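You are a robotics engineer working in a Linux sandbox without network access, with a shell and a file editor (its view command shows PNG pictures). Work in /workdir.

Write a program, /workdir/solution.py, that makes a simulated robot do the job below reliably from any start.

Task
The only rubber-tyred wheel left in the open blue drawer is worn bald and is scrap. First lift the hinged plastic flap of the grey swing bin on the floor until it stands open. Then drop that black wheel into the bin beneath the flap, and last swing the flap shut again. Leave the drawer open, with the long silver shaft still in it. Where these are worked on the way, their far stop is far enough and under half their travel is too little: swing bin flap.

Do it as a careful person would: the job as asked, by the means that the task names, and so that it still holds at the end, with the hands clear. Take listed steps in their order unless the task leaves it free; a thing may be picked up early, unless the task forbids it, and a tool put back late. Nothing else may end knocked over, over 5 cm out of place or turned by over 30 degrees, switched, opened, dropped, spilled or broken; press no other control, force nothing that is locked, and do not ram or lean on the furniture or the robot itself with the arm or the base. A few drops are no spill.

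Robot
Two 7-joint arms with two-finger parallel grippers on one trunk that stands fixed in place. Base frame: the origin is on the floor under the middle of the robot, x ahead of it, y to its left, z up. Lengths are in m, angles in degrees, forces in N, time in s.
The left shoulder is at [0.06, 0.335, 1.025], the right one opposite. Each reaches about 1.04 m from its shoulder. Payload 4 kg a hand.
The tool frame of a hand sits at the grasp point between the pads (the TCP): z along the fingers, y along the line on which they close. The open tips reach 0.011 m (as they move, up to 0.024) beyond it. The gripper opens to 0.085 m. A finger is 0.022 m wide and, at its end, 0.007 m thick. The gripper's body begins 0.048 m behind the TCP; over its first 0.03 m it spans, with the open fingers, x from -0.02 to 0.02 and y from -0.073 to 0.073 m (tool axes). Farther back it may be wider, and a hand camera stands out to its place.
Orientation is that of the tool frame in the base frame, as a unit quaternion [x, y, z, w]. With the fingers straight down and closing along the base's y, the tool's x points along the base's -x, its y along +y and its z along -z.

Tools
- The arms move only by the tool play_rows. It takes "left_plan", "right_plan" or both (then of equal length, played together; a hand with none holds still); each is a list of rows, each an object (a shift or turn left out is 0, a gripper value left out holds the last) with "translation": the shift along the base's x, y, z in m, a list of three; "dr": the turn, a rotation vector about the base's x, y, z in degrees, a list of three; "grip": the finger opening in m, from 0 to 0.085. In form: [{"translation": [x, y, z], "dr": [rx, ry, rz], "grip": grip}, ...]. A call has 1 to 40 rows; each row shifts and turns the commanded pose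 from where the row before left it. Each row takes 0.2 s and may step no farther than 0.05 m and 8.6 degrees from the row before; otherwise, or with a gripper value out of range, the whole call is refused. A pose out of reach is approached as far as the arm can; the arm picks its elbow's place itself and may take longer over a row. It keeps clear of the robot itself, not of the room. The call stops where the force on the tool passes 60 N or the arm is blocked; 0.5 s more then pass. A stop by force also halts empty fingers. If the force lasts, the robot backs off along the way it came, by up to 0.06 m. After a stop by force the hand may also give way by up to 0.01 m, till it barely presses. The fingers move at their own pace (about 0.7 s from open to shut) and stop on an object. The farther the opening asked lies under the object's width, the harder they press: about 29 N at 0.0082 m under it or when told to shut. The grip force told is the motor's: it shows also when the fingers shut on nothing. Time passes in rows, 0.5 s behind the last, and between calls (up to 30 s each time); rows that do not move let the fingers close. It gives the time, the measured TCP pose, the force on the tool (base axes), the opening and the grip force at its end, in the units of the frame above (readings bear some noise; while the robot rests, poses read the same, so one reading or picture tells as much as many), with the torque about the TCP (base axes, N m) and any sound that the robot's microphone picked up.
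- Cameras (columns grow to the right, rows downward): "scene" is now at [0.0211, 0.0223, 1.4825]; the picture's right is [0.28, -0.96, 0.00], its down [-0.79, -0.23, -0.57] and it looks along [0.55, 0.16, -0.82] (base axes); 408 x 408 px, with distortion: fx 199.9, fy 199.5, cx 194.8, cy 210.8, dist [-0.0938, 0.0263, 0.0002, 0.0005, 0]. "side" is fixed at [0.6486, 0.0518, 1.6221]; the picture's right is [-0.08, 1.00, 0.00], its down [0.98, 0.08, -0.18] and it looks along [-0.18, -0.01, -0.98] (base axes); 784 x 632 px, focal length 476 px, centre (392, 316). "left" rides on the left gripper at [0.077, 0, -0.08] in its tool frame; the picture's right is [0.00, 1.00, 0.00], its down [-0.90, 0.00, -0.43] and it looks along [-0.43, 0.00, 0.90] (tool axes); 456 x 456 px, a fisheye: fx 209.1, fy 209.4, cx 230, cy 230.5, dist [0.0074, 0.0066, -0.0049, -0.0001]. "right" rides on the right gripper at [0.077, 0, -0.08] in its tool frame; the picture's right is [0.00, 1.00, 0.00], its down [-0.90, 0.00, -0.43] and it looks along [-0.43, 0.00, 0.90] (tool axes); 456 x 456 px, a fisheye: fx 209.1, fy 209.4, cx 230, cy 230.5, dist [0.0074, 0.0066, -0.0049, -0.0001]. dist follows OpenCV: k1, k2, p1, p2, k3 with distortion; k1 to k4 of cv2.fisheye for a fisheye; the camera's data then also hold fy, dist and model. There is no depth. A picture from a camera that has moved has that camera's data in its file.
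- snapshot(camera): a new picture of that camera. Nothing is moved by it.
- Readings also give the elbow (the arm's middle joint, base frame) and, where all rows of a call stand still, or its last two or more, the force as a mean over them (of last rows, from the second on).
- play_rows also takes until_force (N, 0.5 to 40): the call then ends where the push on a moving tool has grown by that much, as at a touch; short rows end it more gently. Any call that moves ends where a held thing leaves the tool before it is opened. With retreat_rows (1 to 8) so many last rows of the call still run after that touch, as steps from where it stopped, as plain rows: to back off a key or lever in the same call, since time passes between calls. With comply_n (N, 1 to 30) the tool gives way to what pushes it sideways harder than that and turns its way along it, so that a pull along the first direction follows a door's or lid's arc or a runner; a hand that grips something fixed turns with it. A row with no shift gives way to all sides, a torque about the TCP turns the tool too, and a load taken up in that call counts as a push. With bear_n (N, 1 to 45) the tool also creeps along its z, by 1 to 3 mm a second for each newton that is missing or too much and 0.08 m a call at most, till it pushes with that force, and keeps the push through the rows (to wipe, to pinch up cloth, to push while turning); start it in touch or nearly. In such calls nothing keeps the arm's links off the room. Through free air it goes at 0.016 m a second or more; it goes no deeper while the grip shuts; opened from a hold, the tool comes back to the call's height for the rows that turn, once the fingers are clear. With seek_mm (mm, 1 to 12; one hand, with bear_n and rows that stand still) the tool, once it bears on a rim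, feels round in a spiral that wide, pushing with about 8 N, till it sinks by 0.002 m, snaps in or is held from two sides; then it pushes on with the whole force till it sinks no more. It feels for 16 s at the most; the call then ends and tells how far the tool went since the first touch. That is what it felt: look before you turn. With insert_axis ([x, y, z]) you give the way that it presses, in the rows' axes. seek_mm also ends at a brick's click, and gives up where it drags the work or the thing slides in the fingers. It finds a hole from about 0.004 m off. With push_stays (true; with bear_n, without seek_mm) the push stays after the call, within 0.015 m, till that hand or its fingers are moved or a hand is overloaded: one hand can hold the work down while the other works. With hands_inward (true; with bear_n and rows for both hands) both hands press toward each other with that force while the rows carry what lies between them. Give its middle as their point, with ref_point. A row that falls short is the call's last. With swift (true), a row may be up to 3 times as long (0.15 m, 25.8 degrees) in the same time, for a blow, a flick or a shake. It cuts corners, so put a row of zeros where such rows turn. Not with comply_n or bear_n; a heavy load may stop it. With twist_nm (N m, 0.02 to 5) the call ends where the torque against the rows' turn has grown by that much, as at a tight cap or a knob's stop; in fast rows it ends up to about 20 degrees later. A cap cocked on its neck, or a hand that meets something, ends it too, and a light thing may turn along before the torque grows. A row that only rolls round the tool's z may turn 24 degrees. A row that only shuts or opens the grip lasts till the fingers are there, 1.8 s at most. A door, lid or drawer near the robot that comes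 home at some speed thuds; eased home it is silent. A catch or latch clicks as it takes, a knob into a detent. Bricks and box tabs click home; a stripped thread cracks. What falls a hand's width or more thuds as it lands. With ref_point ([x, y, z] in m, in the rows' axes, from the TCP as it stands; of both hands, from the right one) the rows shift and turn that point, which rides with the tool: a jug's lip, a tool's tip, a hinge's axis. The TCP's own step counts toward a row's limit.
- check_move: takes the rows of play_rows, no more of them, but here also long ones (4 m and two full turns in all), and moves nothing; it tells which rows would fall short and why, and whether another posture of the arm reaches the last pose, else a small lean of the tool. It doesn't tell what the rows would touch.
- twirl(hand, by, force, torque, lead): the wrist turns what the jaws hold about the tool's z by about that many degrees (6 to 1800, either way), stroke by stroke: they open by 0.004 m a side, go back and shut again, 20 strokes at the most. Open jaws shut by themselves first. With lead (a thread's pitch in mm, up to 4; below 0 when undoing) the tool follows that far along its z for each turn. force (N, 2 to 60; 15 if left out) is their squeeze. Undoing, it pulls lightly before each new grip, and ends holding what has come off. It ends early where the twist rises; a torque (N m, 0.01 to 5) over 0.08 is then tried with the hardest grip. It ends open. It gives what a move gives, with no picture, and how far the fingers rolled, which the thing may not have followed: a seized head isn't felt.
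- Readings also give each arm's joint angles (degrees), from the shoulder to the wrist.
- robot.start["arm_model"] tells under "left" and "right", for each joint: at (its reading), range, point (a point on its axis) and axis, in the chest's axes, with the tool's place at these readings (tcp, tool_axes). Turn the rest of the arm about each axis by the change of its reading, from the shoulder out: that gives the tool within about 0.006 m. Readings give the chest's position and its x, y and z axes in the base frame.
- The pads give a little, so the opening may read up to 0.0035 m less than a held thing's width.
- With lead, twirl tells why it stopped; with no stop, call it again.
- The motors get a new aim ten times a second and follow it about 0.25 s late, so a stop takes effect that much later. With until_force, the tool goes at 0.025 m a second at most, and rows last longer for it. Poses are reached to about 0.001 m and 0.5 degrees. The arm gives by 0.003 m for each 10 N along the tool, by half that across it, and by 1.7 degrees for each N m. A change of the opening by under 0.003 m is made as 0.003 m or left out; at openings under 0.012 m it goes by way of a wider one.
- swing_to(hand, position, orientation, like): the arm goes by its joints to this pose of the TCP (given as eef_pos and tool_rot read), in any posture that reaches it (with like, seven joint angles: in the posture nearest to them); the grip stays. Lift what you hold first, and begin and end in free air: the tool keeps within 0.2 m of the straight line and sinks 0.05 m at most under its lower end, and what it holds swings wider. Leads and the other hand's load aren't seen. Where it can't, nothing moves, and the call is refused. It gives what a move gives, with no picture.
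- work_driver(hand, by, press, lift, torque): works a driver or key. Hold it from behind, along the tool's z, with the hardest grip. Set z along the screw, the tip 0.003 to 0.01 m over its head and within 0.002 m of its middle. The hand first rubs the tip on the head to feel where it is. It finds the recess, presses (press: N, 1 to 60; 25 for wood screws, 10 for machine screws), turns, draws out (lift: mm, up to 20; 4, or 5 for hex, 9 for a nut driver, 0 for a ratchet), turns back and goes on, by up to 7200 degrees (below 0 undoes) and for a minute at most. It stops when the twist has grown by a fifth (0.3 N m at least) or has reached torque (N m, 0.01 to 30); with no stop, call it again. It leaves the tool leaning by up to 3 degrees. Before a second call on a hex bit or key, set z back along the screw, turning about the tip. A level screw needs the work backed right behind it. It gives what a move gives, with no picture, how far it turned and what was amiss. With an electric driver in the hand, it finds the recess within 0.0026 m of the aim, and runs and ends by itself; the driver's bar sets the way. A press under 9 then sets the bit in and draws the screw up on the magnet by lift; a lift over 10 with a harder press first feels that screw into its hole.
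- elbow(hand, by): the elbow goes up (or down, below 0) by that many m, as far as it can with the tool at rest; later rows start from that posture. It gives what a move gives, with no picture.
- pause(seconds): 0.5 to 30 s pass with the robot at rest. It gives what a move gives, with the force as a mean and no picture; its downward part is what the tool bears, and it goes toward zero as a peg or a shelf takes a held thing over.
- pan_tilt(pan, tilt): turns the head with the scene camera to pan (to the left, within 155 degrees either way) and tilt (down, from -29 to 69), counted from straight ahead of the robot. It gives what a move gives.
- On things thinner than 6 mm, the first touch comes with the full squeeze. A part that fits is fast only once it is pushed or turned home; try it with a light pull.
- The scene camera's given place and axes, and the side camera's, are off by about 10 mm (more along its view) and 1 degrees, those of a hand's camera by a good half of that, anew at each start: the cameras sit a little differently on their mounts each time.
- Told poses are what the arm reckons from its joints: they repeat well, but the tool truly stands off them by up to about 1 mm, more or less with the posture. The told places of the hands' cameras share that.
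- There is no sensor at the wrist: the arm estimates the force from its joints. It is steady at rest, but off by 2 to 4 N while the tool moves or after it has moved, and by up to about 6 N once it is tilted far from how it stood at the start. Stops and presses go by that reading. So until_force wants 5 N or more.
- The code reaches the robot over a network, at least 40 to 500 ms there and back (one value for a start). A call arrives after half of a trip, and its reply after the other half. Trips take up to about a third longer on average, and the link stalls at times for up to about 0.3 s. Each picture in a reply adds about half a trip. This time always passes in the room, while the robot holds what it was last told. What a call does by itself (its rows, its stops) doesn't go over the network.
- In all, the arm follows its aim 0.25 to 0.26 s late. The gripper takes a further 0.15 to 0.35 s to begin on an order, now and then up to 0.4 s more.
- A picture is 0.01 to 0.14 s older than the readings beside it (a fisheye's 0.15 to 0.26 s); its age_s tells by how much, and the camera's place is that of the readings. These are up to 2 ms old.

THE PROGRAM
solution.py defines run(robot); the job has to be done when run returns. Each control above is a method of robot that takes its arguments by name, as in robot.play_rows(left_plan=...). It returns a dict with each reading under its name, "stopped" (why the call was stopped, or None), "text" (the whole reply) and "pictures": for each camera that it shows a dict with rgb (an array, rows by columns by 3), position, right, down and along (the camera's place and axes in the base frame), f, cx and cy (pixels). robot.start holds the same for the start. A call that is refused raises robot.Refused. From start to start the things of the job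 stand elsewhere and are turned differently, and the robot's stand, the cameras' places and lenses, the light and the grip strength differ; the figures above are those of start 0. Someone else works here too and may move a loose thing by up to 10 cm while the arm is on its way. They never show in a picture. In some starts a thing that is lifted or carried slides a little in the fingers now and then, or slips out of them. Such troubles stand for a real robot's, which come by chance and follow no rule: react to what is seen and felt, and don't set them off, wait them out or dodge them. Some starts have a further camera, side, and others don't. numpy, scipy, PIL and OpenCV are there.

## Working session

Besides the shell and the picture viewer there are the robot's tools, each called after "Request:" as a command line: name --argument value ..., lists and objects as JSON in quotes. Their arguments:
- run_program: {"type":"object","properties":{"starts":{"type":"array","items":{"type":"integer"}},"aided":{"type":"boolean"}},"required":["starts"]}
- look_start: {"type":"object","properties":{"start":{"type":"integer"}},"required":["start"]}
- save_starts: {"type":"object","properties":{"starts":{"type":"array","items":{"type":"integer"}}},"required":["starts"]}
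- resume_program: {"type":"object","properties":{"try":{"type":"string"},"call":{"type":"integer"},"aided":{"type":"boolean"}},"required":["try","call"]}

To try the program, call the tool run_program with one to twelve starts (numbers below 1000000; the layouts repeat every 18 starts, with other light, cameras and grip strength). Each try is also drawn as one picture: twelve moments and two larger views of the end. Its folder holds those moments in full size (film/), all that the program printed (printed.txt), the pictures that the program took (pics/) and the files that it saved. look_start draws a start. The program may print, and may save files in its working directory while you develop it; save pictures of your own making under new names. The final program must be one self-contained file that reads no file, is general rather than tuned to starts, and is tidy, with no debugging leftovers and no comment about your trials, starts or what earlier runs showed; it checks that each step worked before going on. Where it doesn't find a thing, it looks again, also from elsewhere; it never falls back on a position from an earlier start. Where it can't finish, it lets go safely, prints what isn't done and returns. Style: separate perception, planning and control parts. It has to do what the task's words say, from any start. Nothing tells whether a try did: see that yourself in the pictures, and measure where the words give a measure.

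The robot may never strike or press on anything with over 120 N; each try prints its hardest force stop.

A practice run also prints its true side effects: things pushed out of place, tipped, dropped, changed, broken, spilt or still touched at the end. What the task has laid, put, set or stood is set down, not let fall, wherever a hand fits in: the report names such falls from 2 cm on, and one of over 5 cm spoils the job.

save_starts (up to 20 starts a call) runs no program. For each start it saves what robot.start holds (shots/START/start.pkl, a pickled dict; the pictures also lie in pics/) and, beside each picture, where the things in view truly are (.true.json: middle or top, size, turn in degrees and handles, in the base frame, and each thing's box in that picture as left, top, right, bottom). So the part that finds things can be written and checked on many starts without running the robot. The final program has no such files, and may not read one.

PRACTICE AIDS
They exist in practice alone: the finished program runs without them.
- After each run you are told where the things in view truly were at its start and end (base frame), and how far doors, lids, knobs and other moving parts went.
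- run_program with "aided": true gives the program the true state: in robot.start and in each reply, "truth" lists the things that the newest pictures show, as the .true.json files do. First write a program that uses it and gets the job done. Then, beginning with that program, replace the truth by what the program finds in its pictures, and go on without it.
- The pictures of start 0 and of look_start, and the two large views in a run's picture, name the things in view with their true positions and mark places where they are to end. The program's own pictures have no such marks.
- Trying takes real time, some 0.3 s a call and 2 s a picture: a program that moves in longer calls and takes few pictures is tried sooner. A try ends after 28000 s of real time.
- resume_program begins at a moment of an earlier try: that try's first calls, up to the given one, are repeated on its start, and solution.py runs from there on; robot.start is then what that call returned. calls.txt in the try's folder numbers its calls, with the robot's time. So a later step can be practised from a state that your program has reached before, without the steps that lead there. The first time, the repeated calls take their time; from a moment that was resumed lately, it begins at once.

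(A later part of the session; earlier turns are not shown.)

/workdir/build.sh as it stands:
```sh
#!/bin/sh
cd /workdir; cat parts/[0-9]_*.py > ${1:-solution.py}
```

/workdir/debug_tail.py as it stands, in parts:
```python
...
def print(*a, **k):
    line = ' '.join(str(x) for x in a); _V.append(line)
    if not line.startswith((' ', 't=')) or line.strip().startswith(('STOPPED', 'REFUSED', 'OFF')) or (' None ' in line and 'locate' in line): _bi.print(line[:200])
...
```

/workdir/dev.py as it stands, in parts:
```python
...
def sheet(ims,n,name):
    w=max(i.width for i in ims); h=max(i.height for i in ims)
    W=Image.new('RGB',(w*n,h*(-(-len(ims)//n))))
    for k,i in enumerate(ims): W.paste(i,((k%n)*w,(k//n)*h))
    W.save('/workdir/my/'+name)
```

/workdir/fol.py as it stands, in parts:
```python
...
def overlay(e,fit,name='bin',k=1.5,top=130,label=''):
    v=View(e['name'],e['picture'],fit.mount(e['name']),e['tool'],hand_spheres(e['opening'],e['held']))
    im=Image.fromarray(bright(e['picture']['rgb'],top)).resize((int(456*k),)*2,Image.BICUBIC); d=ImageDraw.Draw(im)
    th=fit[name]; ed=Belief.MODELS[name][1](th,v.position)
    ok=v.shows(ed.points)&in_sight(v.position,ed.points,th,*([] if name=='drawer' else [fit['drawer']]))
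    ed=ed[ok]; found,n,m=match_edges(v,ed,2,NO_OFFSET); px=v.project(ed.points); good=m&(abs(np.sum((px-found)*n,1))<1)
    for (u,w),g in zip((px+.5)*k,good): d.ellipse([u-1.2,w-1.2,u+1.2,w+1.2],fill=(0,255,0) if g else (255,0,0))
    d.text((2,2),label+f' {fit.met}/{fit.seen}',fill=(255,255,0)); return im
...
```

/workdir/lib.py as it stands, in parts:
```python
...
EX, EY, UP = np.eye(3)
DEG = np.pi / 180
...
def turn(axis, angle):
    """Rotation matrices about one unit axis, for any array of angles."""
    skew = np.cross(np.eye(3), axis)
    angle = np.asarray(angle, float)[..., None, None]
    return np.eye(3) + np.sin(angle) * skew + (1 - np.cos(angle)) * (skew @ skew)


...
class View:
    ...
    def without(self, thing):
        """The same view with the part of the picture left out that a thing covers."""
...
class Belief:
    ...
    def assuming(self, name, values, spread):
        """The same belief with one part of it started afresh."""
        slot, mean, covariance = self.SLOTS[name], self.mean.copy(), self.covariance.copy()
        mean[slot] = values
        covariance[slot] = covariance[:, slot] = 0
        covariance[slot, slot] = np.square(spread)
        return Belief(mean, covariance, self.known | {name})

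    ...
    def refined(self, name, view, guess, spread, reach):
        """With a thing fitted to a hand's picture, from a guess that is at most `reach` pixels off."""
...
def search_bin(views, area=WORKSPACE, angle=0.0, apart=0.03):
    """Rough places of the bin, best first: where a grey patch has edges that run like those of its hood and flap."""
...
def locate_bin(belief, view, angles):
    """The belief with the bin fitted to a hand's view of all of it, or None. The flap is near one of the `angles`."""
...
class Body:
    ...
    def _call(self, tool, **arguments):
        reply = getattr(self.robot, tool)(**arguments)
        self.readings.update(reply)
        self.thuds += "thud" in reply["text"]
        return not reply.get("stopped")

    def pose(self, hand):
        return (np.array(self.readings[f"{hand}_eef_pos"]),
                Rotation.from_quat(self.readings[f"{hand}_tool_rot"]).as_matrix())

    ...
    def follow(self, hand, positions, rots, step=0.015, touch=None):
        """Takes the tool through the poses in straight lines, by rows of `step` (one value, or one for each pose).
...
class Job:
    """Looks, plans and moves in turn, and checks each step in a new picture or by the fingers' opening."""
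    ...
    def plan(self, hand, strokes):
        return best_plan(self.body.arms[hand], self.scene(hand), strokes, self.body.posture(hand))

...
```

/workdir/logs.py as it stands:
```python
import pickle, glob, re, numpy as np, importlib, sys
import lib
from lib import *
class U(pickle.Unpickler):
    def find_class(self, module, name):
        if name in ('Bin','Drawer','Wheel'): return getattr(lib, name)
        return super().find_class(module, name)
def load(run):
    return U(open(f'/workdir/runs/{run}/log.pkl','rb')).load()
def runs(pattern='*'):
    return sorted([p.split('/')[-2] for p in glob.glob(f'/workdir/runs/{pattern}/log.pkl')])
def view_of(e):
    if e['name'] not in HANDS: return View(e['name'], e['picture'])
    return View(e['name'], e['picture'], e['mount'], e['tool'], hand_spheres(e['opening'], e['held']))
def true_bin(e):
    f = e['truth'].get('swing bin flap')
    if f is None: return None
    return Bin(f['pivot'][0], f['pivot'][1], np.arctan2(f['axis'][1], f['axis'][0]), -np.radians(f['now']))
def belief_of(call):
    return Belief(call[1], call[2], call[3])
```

```bash
cd /workdir && for r in runs/011*; do echo $r thuds $(grep -c thud $r/verbose.txt) $(grep locate_wheel $r/verbose.txt | sed 's/.*Wheel//; s/ [0-9.]*s$//' | tr '\n' ' '); done; grep -h "open=0.0[4-7]" runs/01[01]*/verbose.txt | sed 's/.*open=//; s/ .*//' | sort | uniq -c; cat runs/011_start106/verbose.txt | grep -v "rows\|path" | cut -c1-170
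```

```text
runs/011_start101 thuds 1 [ 0.779 -0.353] 60/60 [ 0.78 -0.356] 60/60
runs/011_start102 thuds 1 [ 0.736 -0.184] 60/60 [ 0.733 -0.183] 60/60
runs/011_start103 thuds 1 [ 0.745 -0.183] 60/60 [ 0.746 -0.184] 60/60
runs/011_start104 thuds 1 [ 0.76 -0.126] 60/60 [ 0.76 -0.128] 60/60
runs/011_start105 thuds 1 [ 0.837 -0.133] 60/60 [ 0.837 -0.134] 60/60
runs/011_start106 thuds 1 [ 0.771 -0.244] 60/60 [ 0.77 -0.246] 60/60
runs/011_start107 thuds 2 [ 0.707 -0.32 ] 60/60 [ 0.707 -0.321] 60/60 [ 0.775 -0.157] 60/60 [ 0.772 -0.158] 60/60
runs/011_start108 thuds 2 [ 0.777 -0.176] 60/60 [ 0.778 -0.178] 60/60
runs/011_start109 thuds 2 [ 0.745 -0.206] 60/60 [ 0.744 -0.207] 60/60
runs/011_start110 thuds 1 [ 0.768 -0.362] 60/60 [ 0.768 -0.364] 60/60
runs/011_start111 thuds 1 [ 0.83 -0.205] 60/60 [ 0.829 -0.206] 60/60
runs/011_start112 thuds 1 [ 0.826 -0.187] 60/60 [ 0.825 -0.19 ] 60/60
      1 0.0698
     16 0.0699
     12 0.07
      6 0.0701
     12 0.0703
     20 0.0704
      6 0.0705
      5 0.0706
      6 0.0747
     24 0.0748
     19 0.0749
      1 0.0751
t=0.0 cpu=2 approach Plan(right,None,op=0.085,cost=0.14,p=[ 0.683 -0.15   0.988],lean=15,q=[  3.  43. -17.  57.   1.  70.  45.],goal=None)
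  locate_drawer[3] Drawer(0.5927,-0.0942,-0.1,0.279) 94/106 0.3s
t=19.8 cpu=4 approach Plan(left,None,op=0.085,cost=0.26,p=[0.71  0.246 0.693],lean=20,q=[ -6.  69.  -9.  59. -15.  51.  40.],goal=None)
  locate_bin[4] Bin(0.7265,0.1495,6.5,a=-0.2) 140/162 0.4s
  tab evidence 2.04
  tab evidence -0.9
Done: find the drawer and the bin.
t=34.0 cpu=10 approach Plan(right,tab,op=0.0,cost=4.23,p=[0.663 0.007 0.469],lean=65,q=[ 28. 105.  -0.  74.   2. -64. -90.],goal=25.0)
  follow_bin[5] Bin(0.7258,0.1546,6.2,a=-0.3) 49/63 0.1s
t=76.7 cpu=14 approach Plan(left,None,op=0.085,cost=1.72,p=[0.662 0.25  0.68 ],lean=30,q=[-23.  66. -30.  91.  -0.  13. 136.],goal=None)
  OFF by 0.0006 m, 3.3 deg
  locate_bin[6] Bin(0.7257,0.1503,6.0,a=28.5) 107/121 3.0s
t=104.4 cpu=35 approach Plan(right,tab,op=0.0,cost=3.76,p=[ 0.668 -0.011  0.517],lean=75,q=[ 31. 108.  21.  74.  12. -81. 160.],goal=46.0)
  follow_bin[7] Bin(0.7281,0.1533,5.8,a=27.5) 44/65 0.1s
t=161.9 cpu=38 approach Plan(left,None,op=0.085,cost=1.87,p=[0.673 0.258 0.679],lean=30,q=[-24.  70. -31.  81.  -1.  27.  12.],goal=None)
  locate_bin[8] Bin(0.7270,0.1510,6.0,a=48.5) 112/117 3.0s
t=195.4 cpu=57 approach Plan(right,flap,op=0.0,cost=1.31,p=[ 0.59  -0.045  0.505],lean=75,q=[  14.  108.   12.   77. -136.   87.   -5.],goal=64.0)
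  OFF by 0.0008 m, 3.7 deg
  follow_bin[9] None 0.1s
t=223.5 cpu=60 approach Plan(left,None,op=0.085,cost=1.87,p=[0.672 0.255 0.68 ],lean=30,q=[-24.  69. -31.  81.  -1.  27.  12.],goal=None)
  locate_bin[10] Bin(0.7272,0.1506,6.1,a=48.9) 112/117 3.0s
t=245.7 cpu=70 approach Plan(right,flap,op=0.0,cost=1.27,p=[ 0.59  -0.045  0.506],lean=75,q=[  13.  108.   12.   77. -136.   87.   -5.],goal=64.0)
  OFF by 0.0004 m, 3.4 deg
  follow_bin[11] Bin(0.7281,0.1531,5.6,a=48.1) 52/73 0.1s
t=288.6 cpu=73 approach Plan(left,None,op=0.085,cost=2.57,p=[0.673 0.255 0.684],lean=30,q=[-24.  69. -31.  81.  -1.  27.  11.],goal=None)
  locate_bin[12] Bin(0.7265,0.1511,5.4,a=62.0) 111/114 3.0s
Done: lift the flap open.
t=312.4 cpu=79 approach Plan(right,None,op=0.085,cost=0.11,p=[ 0.656 -0.122  0.989],lean=14,q=[17. 36. -2. 67. -1. 62. -4.],goal=None)
  locate_drawer[13] Drawer(0.5946,-0.0950,-0.1,0.278) 96/111 0.3s
  locate_wheel[13] Wheel[ 0.771 -0.244] 60/60 0.1s
  shaft 47 (array([0.685, 0.003]), array([0.8  , 0.009])) None
t=330.9 cpu=81 approach Plan(left,floor,op=0.085,cost=1.06,p=[ 0.748 -0.216  0.784],lean=52,q=[ 24.  72. -23.  59.   2.   2.  26.],goal=None)
  OFF by 0.0005 m, 4.2 deg
  locate_wheel[14] Wheel[ 0.77  -0.246] 60/60 0.1s
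t=358.4 cpu=83 approach Plan(left,None,op=0.085,cost=0.18,p=[0.711 0.229 0.59 ],lean=30,q=[ -17.   80.  -28.   71.   -5.   21. -101.],goal=None)
  OFF by 0.0003 m, 3.4 deg
  follow_bin[15] Bin(0.7266,0.1524,5.8,a=62.2) 75/82 0.1s
t=391.0 cpu=86 approach Plan(left,None,op=0.085,cost=2.53,p=[0.672 0.254 0.685],lean=30,q=[-22.  68. -27.  81. -10.  28.  18.],goal=None)
  locate_bin[16] Bin(0.7255,0.1506,5.5,a=61.8) 112/114 3.0s
Done: drop the wheel into the bin.
t=404.1 cpu=94 approach Plan(right,flap,op=0.0,cost=3.09,p=[0.572 0.073 0.589],lean=65,q=[ 45.  90.  -8.  96. 153.  73.   5.],goal=17.0)
  follow_bin[17] Bin(0.7264,0.1527,5.8,a=61.9) 68/89 0.1s
t=454.9 cpu=102 approach Plan(left,None,op=0.085,cost=1.49,p=[0.716 0.238 0.694],lean=20,q=[ -5.  70.  -8.  57. -15.  53.  39.],goal=None)
  locate_bin[18] Bin(0.7246,0.1502,5.6,a=17.1) 114/118 2.8s
t=481.5 cpu=109 approach Plan(right,flap,op=0.0,cost=0.57,p=[0.589 0.018 0.542],lean=55,q=[ 36.  89.   9.  98.  10. -63.  81.],goal=-2.0)
  follow_bin[19] Bin(0.7248,0.1518,5.9,a=15.9) 72/97 0.1s
t=516.0 cpu=112 approach Plan(left,None,op=0.085,cost=0.26,p=[0.714 0.243 0.693],lean=20,q=[ -5.  70.  -8.  58. -15.  52.  40.],goal=None)
  locate_bin[20] Bin(0.7244,0.1532,5.8,a=0.5) 139/162 3.0s
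Done: swing the flap shut.
```

View /workdir/runs/011_start106/film.png

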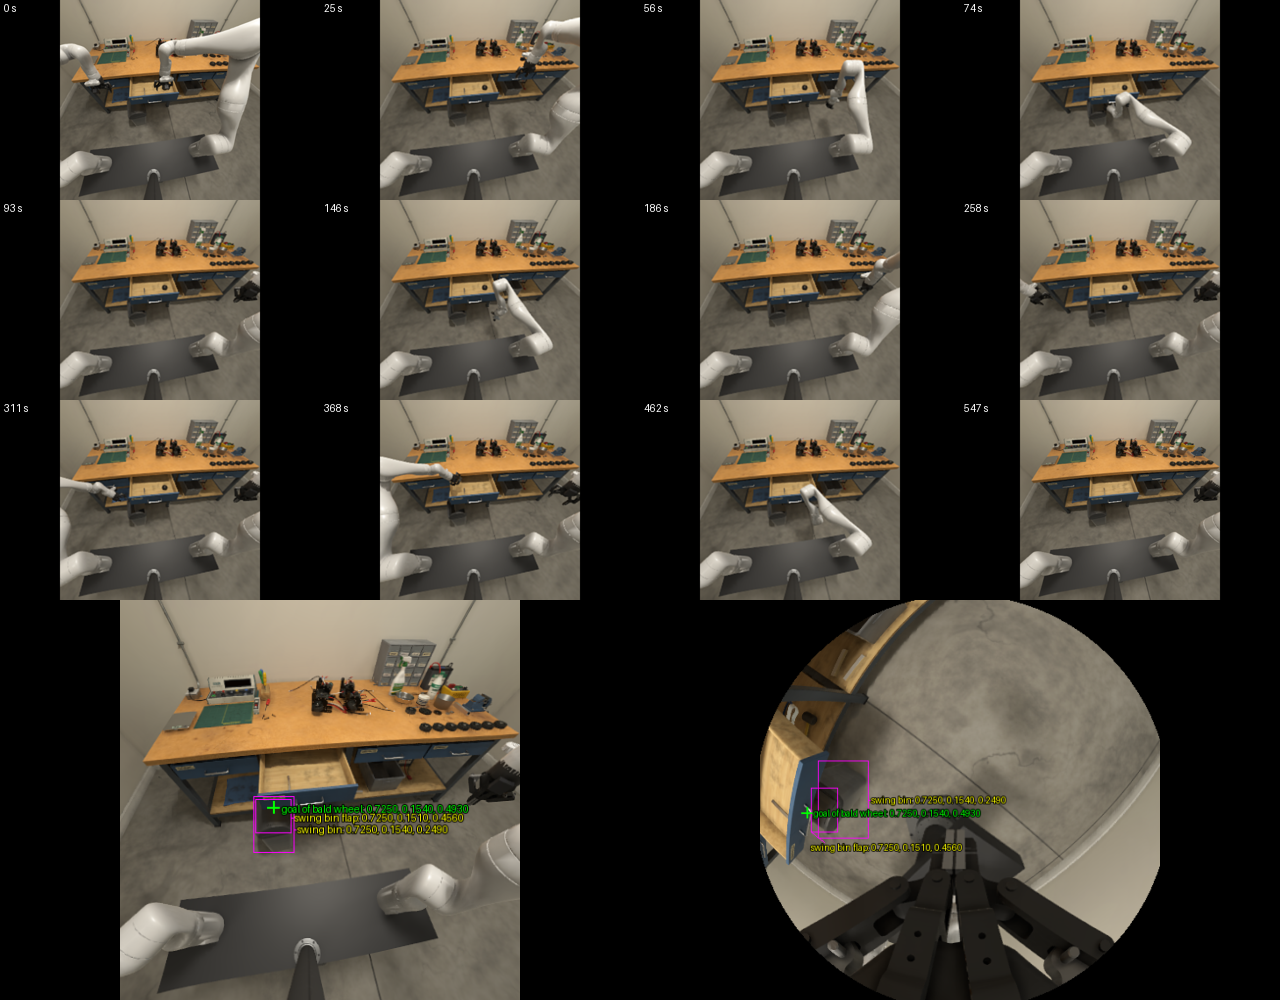

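```bash
cd /workdir && for r in 107 108 109 102 105 111; do echo $r; sed -n '/Done: drop the wheel/,$p' runs/011_start$r/verbose.txt | cut -c1-150; done; cat runs/011_start109/calls.txt | tail -14 | cut -c1-200
```

```text
107
Done: drop the wheel into the bin.
t=181.3 cpu=35 approach Plan(left,flap,op=0.0,cost=0.11,p=[0.492 0.339 0.615],lean=10,q=[ 12.  62.  11. 102.  -4.  22. -32.],goal=-2.0)
    rows left n=1 0.0 open=0.0 F=[0.2, -0.6, 1.7] p=[0.5106, 0.3607, 0.7333]
  follow_bin[13] Bin(0.5043,0.3724,324.2,a=60.6) 87/93 0.1s
    rows left n=14  open=0.0 F=[-0.1, 0.8, 0.0] p=[0.4854, 0.3416, 0.5537]
    rows left n=34  open=0.0 F=[-0.1, 0.1, 2.6] p=[0.4663, 0.3174, 0.4937]
    TEXT play_rows heard: thud
    rows left n=9  open=0.0 F=[0.1, -0.3, -0.2] p=[0.4662, 0.3018, 0.5528]
t=210.1 cpu=37 approach Plan(left,None,op=0.085,cost=0.10,p=[0.523 0.309 0.715],lean=12,q=[  16.   52.   10.   98.    4.   37. -102.],goal=None)
    rows left n=1 0.085 open=0.0848 F=[0.2, 0.1, 0.2] p=[0.5233, 0.3088, 0.7149]
  locate_bin[14] Bin(0.5055,0.3723,324.3,a=-0.7) 149/162 3.1s
Done: swing the flap shut.
108
Done: drop the wheel into the bin.
t=143.0 cpu=27 approach Plan(left,flap,op=0.0,cost=0.07,p=[0.511 0.417 0.615],lean=10,q=[ -6.  64.   3.  92.   3.  33. -65.],goal=-2.0)
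    rows left n=1 0.0 open=0.0 F=[0.9, 1.0, -1.0] p=[0.5035, 0.443, 0.7403]
  follow_bin[11] Bin(0.4909,0.4460,20.6,a=61.8) 86/94 0.1s
    rows left n=15  open=0.0 F=[-0.4, 2.6, 1.0] p=[0.5046, 0.4135, 0.5548]
    rows left n=35  open=0.0 F=[1.5, 0.7, -1.7] p=[0.5167, 0.381, 0.4935]
    TEXT play_rows heard: thud
    rows left n=9  open=0.0 F=[0.8, 0.6, -2.5] p=[0.5268, 0.373, 0.5523]
t=170.0 cpu=28 approach Plan(left,None,op=0.085,cost=0.07,p=[0.522 0.401 0.724],lean=9,q=[   1.   50.    8.   98.    3.   36. -103.],goal=None)
    rows left n=1 0.085 open=0.0848 F=[1.2, -0.4, -1.5] p=[0.5222, 0.4004, 0.7245]
  locate_bin[12] Bin(0.4903,0.4490,20.9,a=0.3) 147/162 3.2s
Done: swing the flap shut.
109
Done: drop the wheel into the bin.
t=138.6 cpu=22 approach Plan(left,flap,op=0.0,cost=0.17,p=[0.661 0.541 0.615],lean=10,q=[-15.  71.   2.  70.   9.  33.  38.],goal=-2.0)
    rows left n=1 0.0 open=0.0 F=[1.7, -1.0, -0.5] p=[0.5594, 0.6068, 0.7846]
  follow_bin[11] Bin(0.6361,0.5571,77.2,a=61.3) 77/89 0.1s
    rows left n=15  open=0.0 F=[1.7, -0.8, 1.3] p=[0.6668, 0.5481, 0.5544]
    rows left n=35  open=0.0 F=[0.0, 0.2, 0.2] p=[0.7027, 0.5397, 0.4944]
    TEXT play_rows heard: thud
    rows left n=9  open=0.0 F=[2.3, 0.2, -0.3] p=[0.7041, 0.5306, 0.5534]
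t=165.5 cpu=24 approach Plan(left,None,op=0.085,cost=0.07,p=[0.597 0.563 0.718],lean=7,q=[-24.  55.   3.  84. -10.  34.  33.],goal=None)
    rows left n=1 0.085 open=0.0853 F=[0.6, -0.7, -1.7] p=[0.5974, 0.5628, 0.7183]
  locate_bin[12] Bin(0.6377,0.5566,76.8,a=-1.1) 144/162 3.1s
Done: swing the flap shut.
102
Done: drop the wheel into the bin.
t=157.0 cpu=27 approach Plan(left,flap,op=0.0,cost=0.09,p=[0.559 0.265 0.616],lean=10,q=[ 19.  63.  10. 100.  -2.  12. -52.],goal=-2.0)
    rows left n=1 0.0 open=0.0 F=[0.6, 1.2, -1.0] p=[0.5838, 0.295, 0.743]
  follow_bin[11] Bin(0.5760,0.2994,344.5,a=61.0) 81/91 0.1s
    rows left n=15  open=0.0 F=[0.7, 2.0, 1.7] p=[0.5655, 0.2648, 0.5554]
    rows left n=34  open=0.0 F=[0.1, 0.1, 2.3] p=[0.5563, 0.2335, 0.4939]
    rows left n=9  open=0.0 F=[0.4, -0.5, -1.9] p=[0.5476, 0.2199, 0.552]
t=187.2 cpu=29 approach Plan(left,None,op=0.085,cost=0.05,p=[0.558 0.254 0.727],lean=9,q=[ 23.  50.  14.  98.  -3.  31. -56.],goal=None)
    rows left n=1 0.085 open=0.0851 F=[-0.1, -1.5, -1.4] p=[0.5582, 0.2541, 0.7276]
  locate_bin[12] Bin(0.5759,0.3009,344.5,a=-0.4) 145/162 3.0s
Done: swing the flap shut.
105
Done: drop the wheel into the bin.
t=155.6 cpu=28 approach Plan(left,flap,op=0.0,cost=0.08,p=[0.606 0.338 0.615],lean=10,q=[-1. 64. -0. 95.  0. 12.  1.],goal=-2.0)
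    rows left n=1 0.0 open=0.0 F=[0.7, -0.3, -2.2] p=[0.6023, 0.2789, 0.7288]
  follow_bin[11] Bin(0.6353,0.3158,221.0,a=61.2) 77/85 0.1s
    rows left n=15  open=0.0 F=[0.3, -0.7, -0.4] p=[0.6112, 0.3413, 0.5547]
    rows left n=34  open=0.0 F=[-0.2, -1.0, -0.9] p=[0.5902, 0.3656, 0.4931]
    rows left n=9  open=0.0 F=[0.2, -1.6, -1.5] p=[0.5751, 0.3716, 0.5515]
t=183.6 cpu=30 approach Plan(left,None,op=0.085,cost=0.05,p=[0.592 0.316 0.719],lean=7,q=[ 1. 51. -0. 97.  0. 25. -1.],goal=None)
    rows left n=1 0.085 open=0.0851 F=[-0.3, -3.5, -1.5] p=[0.5921, 0.3158, 0.7195]
  locate_bin[12] Bin(0.6360,0.3152,220.4,a=-1.0) 151/162 3.0s
Done: swing the flap shut.
111
Done: drop the wheel into the bin.
t=157.1 cpu=24 approach Plan(left,flap,op=0.0,cost=0.15,p=[0.585 0.289 0.616],lean=10,q=[ 3. 69. -1. 74.  0. 46. -4.],goal=-2.0)
    path right 3 len 105
    rows left n=1 0.0 open=0.0 F=[1.7, 0.6, -0.7] p=[0.2803, 0.5895, 1.0528]
  follow_bin[11] Bin(0.5477,0.2720,120.4,a=61.8) 71/85 0.1s
    rows left n=14  open=0.0 F=[-0.8, 0.8, -0.7] p=[0.5788, 0.2888, 0.5563]
    rows left n=34  open=0.0 F=[0.1, 0.9, -1.1] p=[0.608, 0.3055, 0.4942]
    rows left n=9  open=0.0 F=[1.0, 1.9, -2.2] p=[0.6232, 0.3093, 0.5526]
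t=193.9 cpu=26 approach Plan(left,None,op=0.085,cost=0.14,p=[0.579 0.32  0.733],lean=9,q=[ -8.  54.  -8.  85.  -2.  47. 109.],goal=None)
    rows left n=1 0.085 open=0.0853 F=[1.6, 0.2, -1.4] p=[0.5788, 0.3198, 0.7331]
  locate_bin[12] Bin(0.5495,0.2713,120.5,a=-1.2) 150/162 3.1s
Done: swing the flap shut.
60 149.3 s swing_to
61 150.4 s pause
62 150.6 s snapshot
63 154.5 s play_rows
64 163.0 s play_rows
65 165.5 s play_rows
66 167.8 s swing_to
67 170.0 s swing_to
68 171.9 s play_rows
69 173.1 s pause
70 173.3 s snapshot
71 178.6 s swing_to
72 180.6 s swing_to
73 181.5 s swing_to
```

```bash
cd /workdir && cat > emu_tail.py <<'EOF'


# ---- emulated troubles (not part of the final program)
import os as _os
def _emu():
    for n in sorted(_os.listdir('/workdir/emuq')):
        try: _os.remove('/workdir/emuq/' + n); return n.split('_', 1)[1]
        except OSError: pass
_E = {'kind': None, 'done': False}
def _once(kind):
    if _E['kind'] and _E['kind'].split(':')[0] == kind and not _E['done']:
        _E['done'] = True; print('EMULATING', _E['kind']); return True
def _arg(): return [float(v) for v in _E['kind'].split(':')[1:]]
def _let_go(self, hand):
    self._call('play_rows', **{hand + '_plan': [{'grip': 0.085}]}); self._call('play_rows', **{hand + '_plan': [{'grip': Job.WHEEL_GRIP}]})
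_tw = Job.take_wheel
def _take(self, plan):
    r = _tw(self, plan)
    if r and _once('slip'):
        p, R = self.body.pose(r); up, tilt = _arg()
        self.body.follow(r, [p + up * UP], [R @ turn(EY, tilt * DEG)]); _let_go(self.body, r)
    return r
Job.take_wheel = _take
_rw = Job.release_wheel
def _rel(self, plan):
    if _once('slipbin'): _let_go(self.body, plan.hand)
    return _rw(self, plan)
Job.release_wheel = _rel
def _shift_bin(self):
    b = self.belief['bin']; dx, dy, dyaw = _arg()
    self.belief = self.belief.assuming('bin', (b.x + dx, b.y + dy, b.yaw + dyaw * DEG, b.angle), 0.002)
for _step in ('open_flap', 'bin_wheel', 'shut_flap'):
    def _w(self, _f=getattr(Job, _step), _k='bin-' + _step.replace('_', '')):
        if _once(_k): _shift_bin(self)
        return _f(self)
    setattr(Job, _step, _w)
_pw = Job.pick_wheel
def _pick(self):
    if _once('wheel'):
        w = self.belief['wheel']; dx, dy = _arg(); self.belief = self.belief.assuming('wheel', (w.x + dx, w.y + dy), 0.002)
    return _pw(self)
Job.pick_wheel = _pick
_run2 = run
def run(robot):
    _E['kind'] = _emu(); _run2(robot)
EOF
cat > ebuild.sh <<'EOF'
#!/bin/sh
cd /workdir; ./build.sh lib.py; cat lib.py debug_tail.py emu_tail.py > solution.py; python -c "import solution"
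rm -rf emuq; mkdir emuq; i=10; for e in "$@"; do touch "emuq/${i}_$e"; i=$((i+1)); done
EOF
chmod +x ebuild.sh; ./build.sh good_v1.py; ./ebuild.sh slip:0:0 slip:0.06:-30 slipbin wheel:0.06:0.07 bin-openflap:-0.06:0.07:15 bin-binwheel:0.03:0.09:-20 bin-shutflap:-0.07:0.06:20 slip:0.04:-50; ls emuq
```

```text
10_slip:0:0
11_slip:0.06:-30
12_slipbin
13_wheel:0.06:0.07
14_bin-openflap:-0.06:0.07:15
15_bin-binwheel:0.03:0.09:-20
16_bin-shutflap:-0.07:0.06:20
17_slip:0.04:-50
```

Request:
run_program --starts '[36,37,38,39,41,42,43,46]' --aided true

```text
start 36: the program ran to its end; ended at 248 s after 89 calls; force stops 0; side effects: none; picture: runs/012_start36/film.png
truly, at the start (base frame, m): swing bin flap middle [0.492, 0.445, 0.456], turned to 0.0 degrees (shut 0.0, open -62.0); bald wheel middle [0.779, -0.178, 0.702], turned 75.0 degrees; swing bin middle [0.491, 0.447, 0.249], turned 20.0 degrees
truly, at the end (base frame, m): swing bin flap middle [0.499, 0.424, 0.473], turned to -62.0 degrees (shut 0.0, open -62.0); bald wheel middle [0.775, -0.111, 0.702], turned 85.0 degrees; swing bin middle [0.49, 0.448, 0.249], turned 20.0 degrees
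truly, parts that move: swing bin flap turns from 0 (shut) to -62 (open) degrees: 0 at the start, -62 to 0.6 on the way, -62 at the end; wheel drawer slides from 0 (shut) to 400 (open) mm: 300 at the start, 300 to 300 on the way, 300 at the end; gear drawer slides from 0 (shut) to 400 (open) mm: 0 at the start, 0 to 0 on the way, 0 at the end
Done: find the drawer and the bin.
Done: lift the flap open.
EMULATING bin-binwheel:0.03:0.09:-20
  OFF by 0.0014 m, 8.7 deg
  locate_bin[12] None 3.1s
  locate_bin[13] None 3.0s
  locate_bin[14] None 3.1s
  locate_bin[15] None 3.1s
Stopped, as the bin is not to be seen any more. Not done: drop the wheel into the bin; swing the flap shut.

start 37: the program ran to its end; ended at 225 s after 99 calls; force stops 0; side effects: none; picture: runs/012_start37/film.png
truly, at the start (base frame, m): swing bin flap middle [0.644, 0.554, 0.456], turned to 0.0 degrees (shut 0.0, open -62.0); bald wheel middle [0.744, -0.207, 0.702], turned 90.0 degrees; swing bin middle [0.642, 0.555, 0.249], turned 78.0 degrees; hex shaft middle [0.74, -0.045, 0.695], turned -90.0 degrees; wheel drawer middle [0.805, -0.145, 0.71], slid to 0.3 (shut 0.0, open 0.4)
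truly, at the end (base frame, m): swing bin flap middle [0.641, 0.555, 0.456], turned to 1.1 degrees (shut 0.0, open -62.0); bald wheel middle [0.61, 0.555, 0.017], turned 138.0 degrees; swing bin middle [0.639, 0.555, 0.249], turned 78.0 degrees
truly, parts that move: swing bin flap turns from 0 (shut) to -62 (open) degrees: 0 at the start, -60.1 to 1.1 on the way, 1.1 at the end; wheel drawer slides from 0 (shut) to 400 (open) mm: 300 at the start, 300 to 300.1 on the way, 300.1 at the end; gear drawer slides from 0 (shut) to 400 (open) mm: 0 at the start, 0 to 0 on the way, 0 at the end
Done: find the drawer and the bin.
Done: lift the flap open.
EMULATING slip:0:0
The wheel slipped out of the fingers.
  OFF by 0.0011 m, 4.5 deg
  OFF by 0.0001 m, 3.0 deg
Done: drop the wheel into the bin.
Done: swing the flap shut.

start 38: the program ran to its end; ended at 229 s after 90 calls; force stops 0; side effects: none; picture: runs/012_start38/film.png
truly, at the start (base frame, m): swing bin flap middle [0.475, 0.232, 0.456], turned to 0.0 degrees (shut 0.0, open -62.0); bald wheel middle [0.766, -0.363, 0.702], turned -32.0 degrees; swing bin middle [0.477, 0.232, 0.249], turned -101.0 degrees; hex shaft middle [0.74, -0.095, 0.695], turned -90.0 degrees; wheel drawer middle [0.805, -0.195, 0.71], slid to 0.3 (shut 0.0, open 0.4)
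truly, at the end (base frame, m): swing bin flap middle [0.474, 0.232, 0.456], turned to -0.4 degrees (shut 0.0, open -62.0); bald wheel middle [0.518, 0.153, 0.017], turned 29.0 degrees; swing bin middle [0.477, 0.231, 0.249], turned -101.0 degrees
truly, parts that move: swing bin flap turns from 0 (shut) to -62 (open) degrees: 0 at the start, -60.1 to 0 on the way, -0.4 at the end; wheel drawer slides from 0 (shut) to 400 (open) mm: 300 at the start, 300 to 300 on the way, 300 at the end
Done: find the drawer and the bin.
Done: lift the flap open.
Done: drop the wheel into the bin.
EMULATING bin-shutflap:-0.07:0.06:20
Done: swing the flap shut.

start 39: the program ran to its end; ended at 239 s after 100 calls; force stops 0; side effects: none; picture: runs/012_start39/film.png
truly, at the start (base frame, m): swing bin flap middle [0.554, 0.274, 0.456], turned to 0.0 degrees (shut 0.0, open -62.0); bald wheel middle [0.828, -0.207, 0.702], turned 113.0 degrees; swing bin middle [0.552, 0.273, 0.249], turned 121.0 degrees; hex shaft middle [0.79, -0.045, 0.695], turned -90.0 degrees
truly, at the end (base frame, m): swing bin flap middle [0.551, 0.273, 0.456], turned to 0.4 degrees (shut 0.0, open -62.0); bald wheel middle [0.505, 0.242, 0.017], turned 162.0 degrees; swing bin middle [0.549, 0.272, 0.249], turned 121.0 degrees
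truly, parts that move: swing bin flap turns from 0 (shut) to -62 (open) degrees: 0 at the start, -61.2 to 0.4 on the way, 0.4 at the end; wheel drawer slides from 0 (shut) to 400 (open) mm: 300 at the start, 300 to 300 on the way, 300 at the end; module two wheel turns from 0 (shut) to 360 (open) degrees: -0 at the start, -0 to -0 on the way, -0 at the end
Done: find the drawer and the bin.
Done: lift the flap open.
EMULATING wheel:0.06:0.07
  OFF by 0.0008 m, 3.7 deg
  OFF by 0.0003 m, 6.3 deg
Done: drop the wheel into the bin.
Done: swing the flap shut.

start 41: the program ran to its end; ended at 203 s after 89 calls; force stops 0; side effects: none; picture: runs/012_start41/film.png
truly, at the start (base frame, m): swing bin flap middle [0.624, 0.476, 0.456], turned to 0.0 degrees (shut 0.0, open -62.0); bald wheel middle [0.787, -0.163, 0.702], turned -52.0 degrees; swing bin middle [0.623, 0.478, 0.249], turned 28.0 degrees
truly, at the end (base frame, m): swing bin flap middle [0.623, 0.479, 0.456], turned to 0.2 degrees (shut 0.0, open -62.0); bald wheel middle [0.598, 0.498, 0.017], turned 103.0 degrees; swing bin middle [0.622, 0.481, 0.249], turned 28.0 degrees
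truly, parts that move: swing bin flap turns from 0 (shut) to -62 (open) degrees: 0 at the start, -62 to 0.7 on the way, 0.2 at the end; wheel drawer slides from 0 (shut) to 400 (open) mm: 300 at the start, 300 to 300 on the way, 300 at the end; gear drawer slides from 0 (shut) to 400 (open) mm: 0 at the start, 0 to 0 on the way, 0 at the end
  locate_drawer[3] None 0.3s
Done: find the drawer and the bin.
EMULATING bin-openflap:-0.06:0.07:15
Done: lift the flap open.
  OFF by 0.0006 m, 3.6 deg
Done: drop the wheel into the bin.
Done: swing the flap shut.

start 42: the program ran to its end; ended at 280 s after 103 calls; force stops 0; side effects: none; picture: runs/012_start42/film.png
truly, at the start (base frame, m): swing bin flap middle [0.435, 0.314, 0.456], turned to 0.0 degrees (shut 0.0, open -62.0); bald wheel middle [0.672, -0.141, 0.702], turned -105.0 degrees; swing bin middle [0.435, 0.316, 0.249], turned -8.0 degrees
truly, at the end (base frame, m): swing bin flap middle [0.435, 0.315, 0.456], turned to -0.1 degrees (shut 0.0, open -62.0); bald wheel middle [0.454, 0.377, 0.039], turned 140.0 degrees; swing bin middle [0.435, 0.317, 0.249], turned -8.0 degrees
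truly, parts that move: swing bin flap turns from 0 (shut) to -62 (open) degrees: 0 at the start, -62 to 0.4 on the way, -0.1 at the end; wheel drawer slides from 0 (shut) to 400 (open) mm: 300 at the start, 300 to 300 on the way, 300 at the end; gear drawer slides from 0 (shut) to 400 (open) mm: 0 at the start, 0 to 0 on the way, 0 at the end
Done: find the drawer and the bin.
Done: lift the flap open.
EMULATING slip:0.04:-50
The wheel slipped out of the fingers.
Done: drop the wheel into the bin.
Done: swing the flap shut.

start 43: the program ran to its end; ended at 266 s after 116 calls; force stops 0; side effects: none; picture: runs/012_start43/film.png
truly, at the start (base frame, m): swing bin flap middle [0.501, 0.225, 0.456], turned to 0.0 degrees (shut 0.0, open -62.0); bald wheel middle [0.724, -0.309, 0.702], turned -101.0 degrees; swing bin middle [0.5, 0.223, 0.249], turned 160.0 degrees; hex shaft middle [0.74, -0.045, 0.695], turned -90.0 degrees; wheel drawer middle [0.805, -0.145, 0.71], slid to 0.3 (shut 0.0, open 0.4)
truly, at the end (base frame, m): swing bin flap middle [0.501, 0.224, 0.456], turned to 0.0 degrees (shut 0.0, open -62.0); bald wheel middle [0.535, 0.253, 0.017], turned 76.0 degrees; swing bin middle [0.5, 0.221, 0.249], turned 160.0 degrees
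truly, parts that move: swing bin flap turns from 0 (shut) to -62 (open) degrees: 0 at the start, -62 to 0.2 on the way, 0 at the end; wheel drawer slides from 0 (shut) to 400 (open) mm: 300 at the start, 300 to 300 on the way, 300 at the end
Done: find the drawer and the bin.
Done: lift the flap open.
EMULATING slip:0.06:-30
The wheel slipped out of the fingers.
Done: drop the wheel into the bin.
Done: swing the flap shut.

start 46: the program ran to its end; ended at 297 s after 118 calls; force stops 0; side effects: none; picture: runs/012_start46/film.png
truly, at the start (base frame, m): swing bin flap middle [0.487, 0.258, 0.456], turned to 0.0 degrees (shut 0.0, open -62.0); bald wheel middle [0.774, -0.207, 0.702], turned 51.0 degrees; swing bin middle [0.485, 0.26, 0.249], turned 41.0 degrees; hex shaft middle [0.74, 0.005, 0.695], turned -90.0 degrees; wheel drawer middle [0.805, -0.095, 0.71], slid to 0.3 (shut 0.0, open 0.4)
truly, at the end (base frame, m): swing bin flap middle [0.486, 0.258, 0.456], turned to -0.6 degrees (shut 0.0, open -62.0); bald wheel middle [0.395, 0.26, 0.017], turned 126.0 degrees; swing bin middle [0.485, 0.26, 0.249], turned 41.0 degrees
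truly, parts that move: swing bin flap turns from 0 (shut) to -62 (open) degrees: 0 at the start, -62 to 0 on the way, -0.6 at the end; wheel drawer slides from 0 (shut) to 400 (open) mm: 300 at the start, 300 to 300 on the way, 300 at the end
  locate_drawer[3] None 0.3s
  OFF by 0.0005 m, 3.0 deg
Done: find the drawer and the bin.
Done: lift the flap open.
  locate_drawer[9] None 0.3s
EMULATING slipbin
The wheel slipped out of the fingers.
  OFF by 0.0006 m, 3.3 deg
  locate_wheel[13] None 0.1s
  locate_wheel[14] None 0.1s
  locate_wheel[15] None 0.1s
Perhaps not done: drop the wheel into the bin, as the wheel has left the fingers, and is neither known to be in the bin nor in the drawer.
Done: swing the flap shut.
```

```bash
cd /workdir && sed -n '/EMULATING/,$p' runs/012_start36/verbose.txt | grep -v rows | cut -c1-170; cat fol.py; cat dev.py
```

```text
EMULATING bin-binwheel:0.03:0.09:-20
t=75.8 cpu=12 approach Plan(right,None,op=0.085,cost=0.10,p=[ 0.651 -0.176  0.977],lean=15,q=[11. 34. -3. 74. -2. 58.  2.],goal=None)
  locate_drawer[7] Drawer(0.5934,-0.1442,-0.1,0.278) 81/112 0.3s
  locate_wheel[7] Wheel[ 0.778 -0.177] 60/60 ERR [-1.171  0.762  0.5  ] 0.2s
  shaft 47 (array([ 0.683, -0.046]), array([ 0.798, -0.041])) [0.74, -0.045, 0.695]
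t=93.6 cpu=15 approach Plan(left,floor,op=0.085,cost=0.77,p=[ 0.753 -0.156  0.789],lean=45,q=[30. 65. -7. 63. -1.  7. 10.],goal=None)
    path left 3 len 85
  locate_wheel[8] Wheel[ 0.777 -0.178] 60/60 ERR [-1.717  0.309  0.5  ] 0.1s
t=123.8 cpu=17 approach Plan(left,None,op=0.085,cost=0.21,p=[0.52  0.601 0.598],lean=0,q=[-31.  67.  -0.  85.   1.  27. -45.],goal=None)
    path left 4 len 95
  follow_bin[9] None 0.1s
t=137.4 cpu=19 approach Plan(left,None,op=0.085,cost=2.13,p=[0.529 0.519 0.731],lean=5,q=[-26.  52.  -3.  90.   0.  42. -37.],goal=None)
  locate_bin[10] Bin(0.4945,0.4348,199.6,a=42.2) 59/80 ERR 4.5 -13.2 yaw 179.2 true angle -62.0 3.4s
t=143.9 cpu=28 approach Plan(left,floor,op=0.085,cost=0.30,p=[ 0.745 -0.094  0.789],lean=45,q=[34. 60.  3. 75.  4. -0. -8.],goal=None)
    path left 3 len 65
  OFF by 0.0014 m, 8.7 deg
t=170.7 cpu=30 approach Plan(left,tab,op=0.085,cost=0.16,p=[0.463 0.523 0.582],lean=3,q=[-30.  66.  -3. 102.  -4.  13. -77.],goal=64.0)
    path left 4 len 70
  follow_bin[11] None 0.1s
t=183.3 cpu=32 approach Plan(left,None,op=0.085,cost=1.52,p=[0.508 0.413 0.722],lean=7,q=[  -2.   49.    7.  102.    3.   33. -116.],goal=None)
  locate_bin[12] None 3.1s
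t=191.3 cpu=37 approach Plan(left,None,op=0.085,cost=1.86,p=[0.491 0.313 0.687],lean=30,q=[ 31.  59.  16.  99.  20.  39. -66.],goal=None)
  locate_bin[13] None 3.0s
t=202.8 cpu=41 approach Plan(left,None,op=0.085,cost=2.06,p=[0.568 0.407 0.709],lean=22,q=[ -1.  64.   4.  68.   6.  68. -43.],goal=None)
  locate_bin[14] None 3.1s
t=213.2 cpu=46 approach Plan(right,None,op=0.085,cost=2.16,p=[0.394 0.299 0.655],lean=39,q=[ 64.  68.   3.  89.  -0. -16.  -4.],goal=None)
    path right 3 len 112
  locate_bin[15] None 3.1s
Stopped, as the bin is not to be seen any more. Not done: drop the wheel into the bin; swing the flap shut.
    path right 3 len 114
from logs import *
from dev import *
import sys
def overlay(e,fit,name='bin',k=1.5,top=130,label=''):
    v=View(e['name'],e['picture'],fit.mount(e['name']),e['tool'],hand_spheres(e['opening'],e['held']))
    im=Image.fromarray(bright(e['picture']['rgb'],top)).resize((int(456*k),)*2,Image.BICUBIC); d=ImageDraw.Draw(im)
    th=fit[name]; ed=Belief.MODELS[name][1](th,v.position)
    ok=v.shows(ed.points)&in_sight(v.position,ed.points,th,*([] if name=='drawer' else [fit['drawer']]))
    ed=ed[ok]; found,n,m=match_edges(v,ed,2,NO_OFFSET); px=v.project(ed.points); good=m&(abs(np.sum((px-found)*n,1))<1)
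    for (u,w),g in zip((px+.5)*k,good): d.ellipse([u-1.2,w-1.2,u+1.2,w+1.2],fill=(0,255,0) if g else (255,0,0))
    d.text((2,2),label+f' {fit.met}/{fit.seen}',fill=(255,255,0)); return im
if __name__=='__main__':
    ims=[]
    for r in runs():
        for k,e in enumerate(load(r)):
            for c in e.get('calls',[]):
                if c[0]=='follow_bin':
                    b=belief_of(c); v=view_of(e); tb=true_bin(e)
                    if follow_bin(b,v) is None:
                        f=b.refined("bin", v, b['bin'], [0.003, 0.003, 1.5 * DEG, 2 * DEG], 6); x=f['bin']
                        print(r,k,f.met,f.seen,np.round([(x.x-tb.x)*1e3,(x.y-tb.y)*1e3,(np.degrees(x.yaw-tb.yaw)+180)%360-180,np.degrees(x.angle-tb.angle)],1))
                        ims.append(overlay(e,f,k=1.1,label=f'{r} {k}'))
    sheet(ims[:12],4,'fol.png')
import pickle,json,glob,numpy as np,cv2
from PIL import Image, ImageDraw
def unit(v):
    v=np.asarray(v,float); return v/np.linalg.norm(v)
def axes(p): return np.column_stack([p['right'],p['down'],p['along']])
def project(p,P):
    Q=(np.asarray(P,float)-p['position'])@axes(p)
    x,y,z=Q[...,0],Q[...,1],Q[...,2]
    m=p.get('model')
    if m=='fisheye':
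        r=np.hypot(x,y); t=np.arctan2(r,z); k=p['dist']; t2=t*t
        s=t*(1+t2*(k[0]+t2*(k[1]+t2*(k[2]+t2*k[3]))))/np.maximum(r,1e-9); a,b=x*s,y*s
    else:
        a,b=x/z,y/z
        if m=='radial':
            k1,k2,p1,p2,k3=p['dist']; r2=a*a+b*b; s=1+r2*(k1+r2*(k2+r2*k3))
            a,b=a*s+2*p1*a*b+p2*(r2+2*a*a),b*s+p1*(r2+2*b*b)+2*p2*a*b
    return np.stack([p['cx']+p['f']*a,p['cy']+p.get('fy',p['f'])*b],-1)
def ray(p,uv):
    uv=np.asarray(uv,float); a=(uv[...,0]-p['cx'])/p['f']; b=(uv[...,1]-p['cy'])/p.get('fy',p['f'])
    if p.get('model')=='fisheye':
        rd=np.hypot(a,b); t=rd.copy(); k=p['dist']
        for _ in range(8):
            t2=t*t; t=rd/(1+t2*(k[0]+t2*(k[1]+t2*(k[2]+t2*k[3]))))
        s=np.sin(t)/np.maximum(rd,1e-9); d=np.stack([a*s,b*s,np.cos(t)],-1)
    else:
        x,y=a,b
        if p.get('model')=='radial':
            k1,k2,p1,p2,k3=p['dist']
            for _ in range(15):
                r2=x*x+y*y; s=1+r2*(k1+r2*(k2+r2*k3)); x,y=(a-2*p1*x*y-p2*(r2+2*x*x))/s,(b-p1*(r2+2*y*y)-2*p2*x*y)/s
        d=np.stack([x,y,np.ones_like(x)],-1); d/=np.linalg.norm(d,axis=-1,keepdims=True)
    return d@axes(p).T
def tri(obs):
    A=np.zeros((3,3)); b=np.zeros(3)
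    for p,uv in obs:
        d=ray(p,uv); M=np.eye(3)-np.outer(d,d); A+=M; b+=M@p['position']
    P=np.linalg.solve(A,b)
    return P,[float(np.round(np.linalg.norm(project(p,P)-uv),1)) for p,uv in obs]
def truth(i):
    T={}
    for f in glob.glob(f'/workdir/shots/{i}/pics/*.true.json'):
        for t in json.load(open(f))['things']: T[t['name']]=t
    return T
def start(i): return pickle.load(open(f'/workdir/shots/{i}/start.pkl','rb'))
def bright(a,top=160,g=.8): return (255*np.clip(a.astype(float)/top,0,1)**g).astype(np.uint8)
def crop(p,box,k,top=160,grid=10,pts=None):
    im=Image.fromarray(bright(p['rgb'],top)).crop(box); im=im.resize((im.width*k,im.height*k),Image.BICUBIC); d=ImageDraw.Draw(im)
    if grid:
        for x in range(-(-box[0]//grid)*grid,box[2],grid):
            X=(x-box[0]+.5)*k; d.line([X,0,X,6],fill=(255,255,0)); d.text((X-8,7),str(x),fill=(255,255,0))
        for y in range(-(-box[1]//grid)*grid,box[3],grid):
            Y=(y-box[1]+.5)*k; d.line([0,Y,6,Y],fill=(255,255,0)); d.text((8,Y-5),str(y),fill=(255,255,0))
    if pts is not None:
        for u,v in project(p,pts):
            X,Y=(u-box[0]+.5)*k,(v-box[1]+.5)*k; d.ellipse([X-1,Y-1,X+1,Y+1],fill=(255,0,0))
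    return im
def sheet(ims,n,name):
    w=max(i.width for i in ims); h=max(i.height for i in ims)
    W=Image.new('RGB',(w*n,h*(-(-len(ims)//n))))
    for k,i in enumerate(ims): W.paste(i,((k%n)*w,(k//n)*h))
    W.save('/workdir/my/'+name)
```

```bash
cd /workdir && cat > t36.py <<'EOF'
from fol import *
L=load('012_start36'); e=L[10]; c=e['calls'][0]; b=belief_of(c); v=view_of(e); tb=true_bin(e)
print(b['bin'],tb)
before=b['bin']; near=((before.x - 0.18, before.x + 0.18), (before.y - 0.18, before.y + 0.18))
pl=search_bin([v.without(b['drawer'])],near,c[4][0][0]); print(pl)
f1=locate_bin(b,v,c[4][0]); f2=b.refined('bin',v,tb,[0.008,0.008,3*DEG,4*DEG],6)
sheet([overlay(e,f1),overlay(e,f2)],2,'t36.png')
EOF
python t36.py
```

```text
Bin(x=np.float64(0.518689279929274), y=np.float64(0.5333276601880058), yaw=np.float64(0.010237044306000975), angle=np.float64(1.0545452949758007)) Bin(x=0.49, y=0.448, yaw=np.float64(0.35643695222019645), angle=np.float64(1.0821041362364843))
[Bin(x=np.float64(0.5036892799292744), y=np.float64(0.6233276601880062), yaw=np.float64(4.886921905584122), angle=np.float64(1.0545452949758007)), Bin(x=np.float64(0.49868927992927436), y=np.float64(0.43332766018800606), yaw=np.float64(3.490658503988659), angle=np.float64(1.0545452949758007)), Bin(x=np.float64(0.47368927992927434), y=np.float64(0.6183276601880062), yaw=np.float64(1.8849555921538759), angle=np.float64(1.0545452949758007))]
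```

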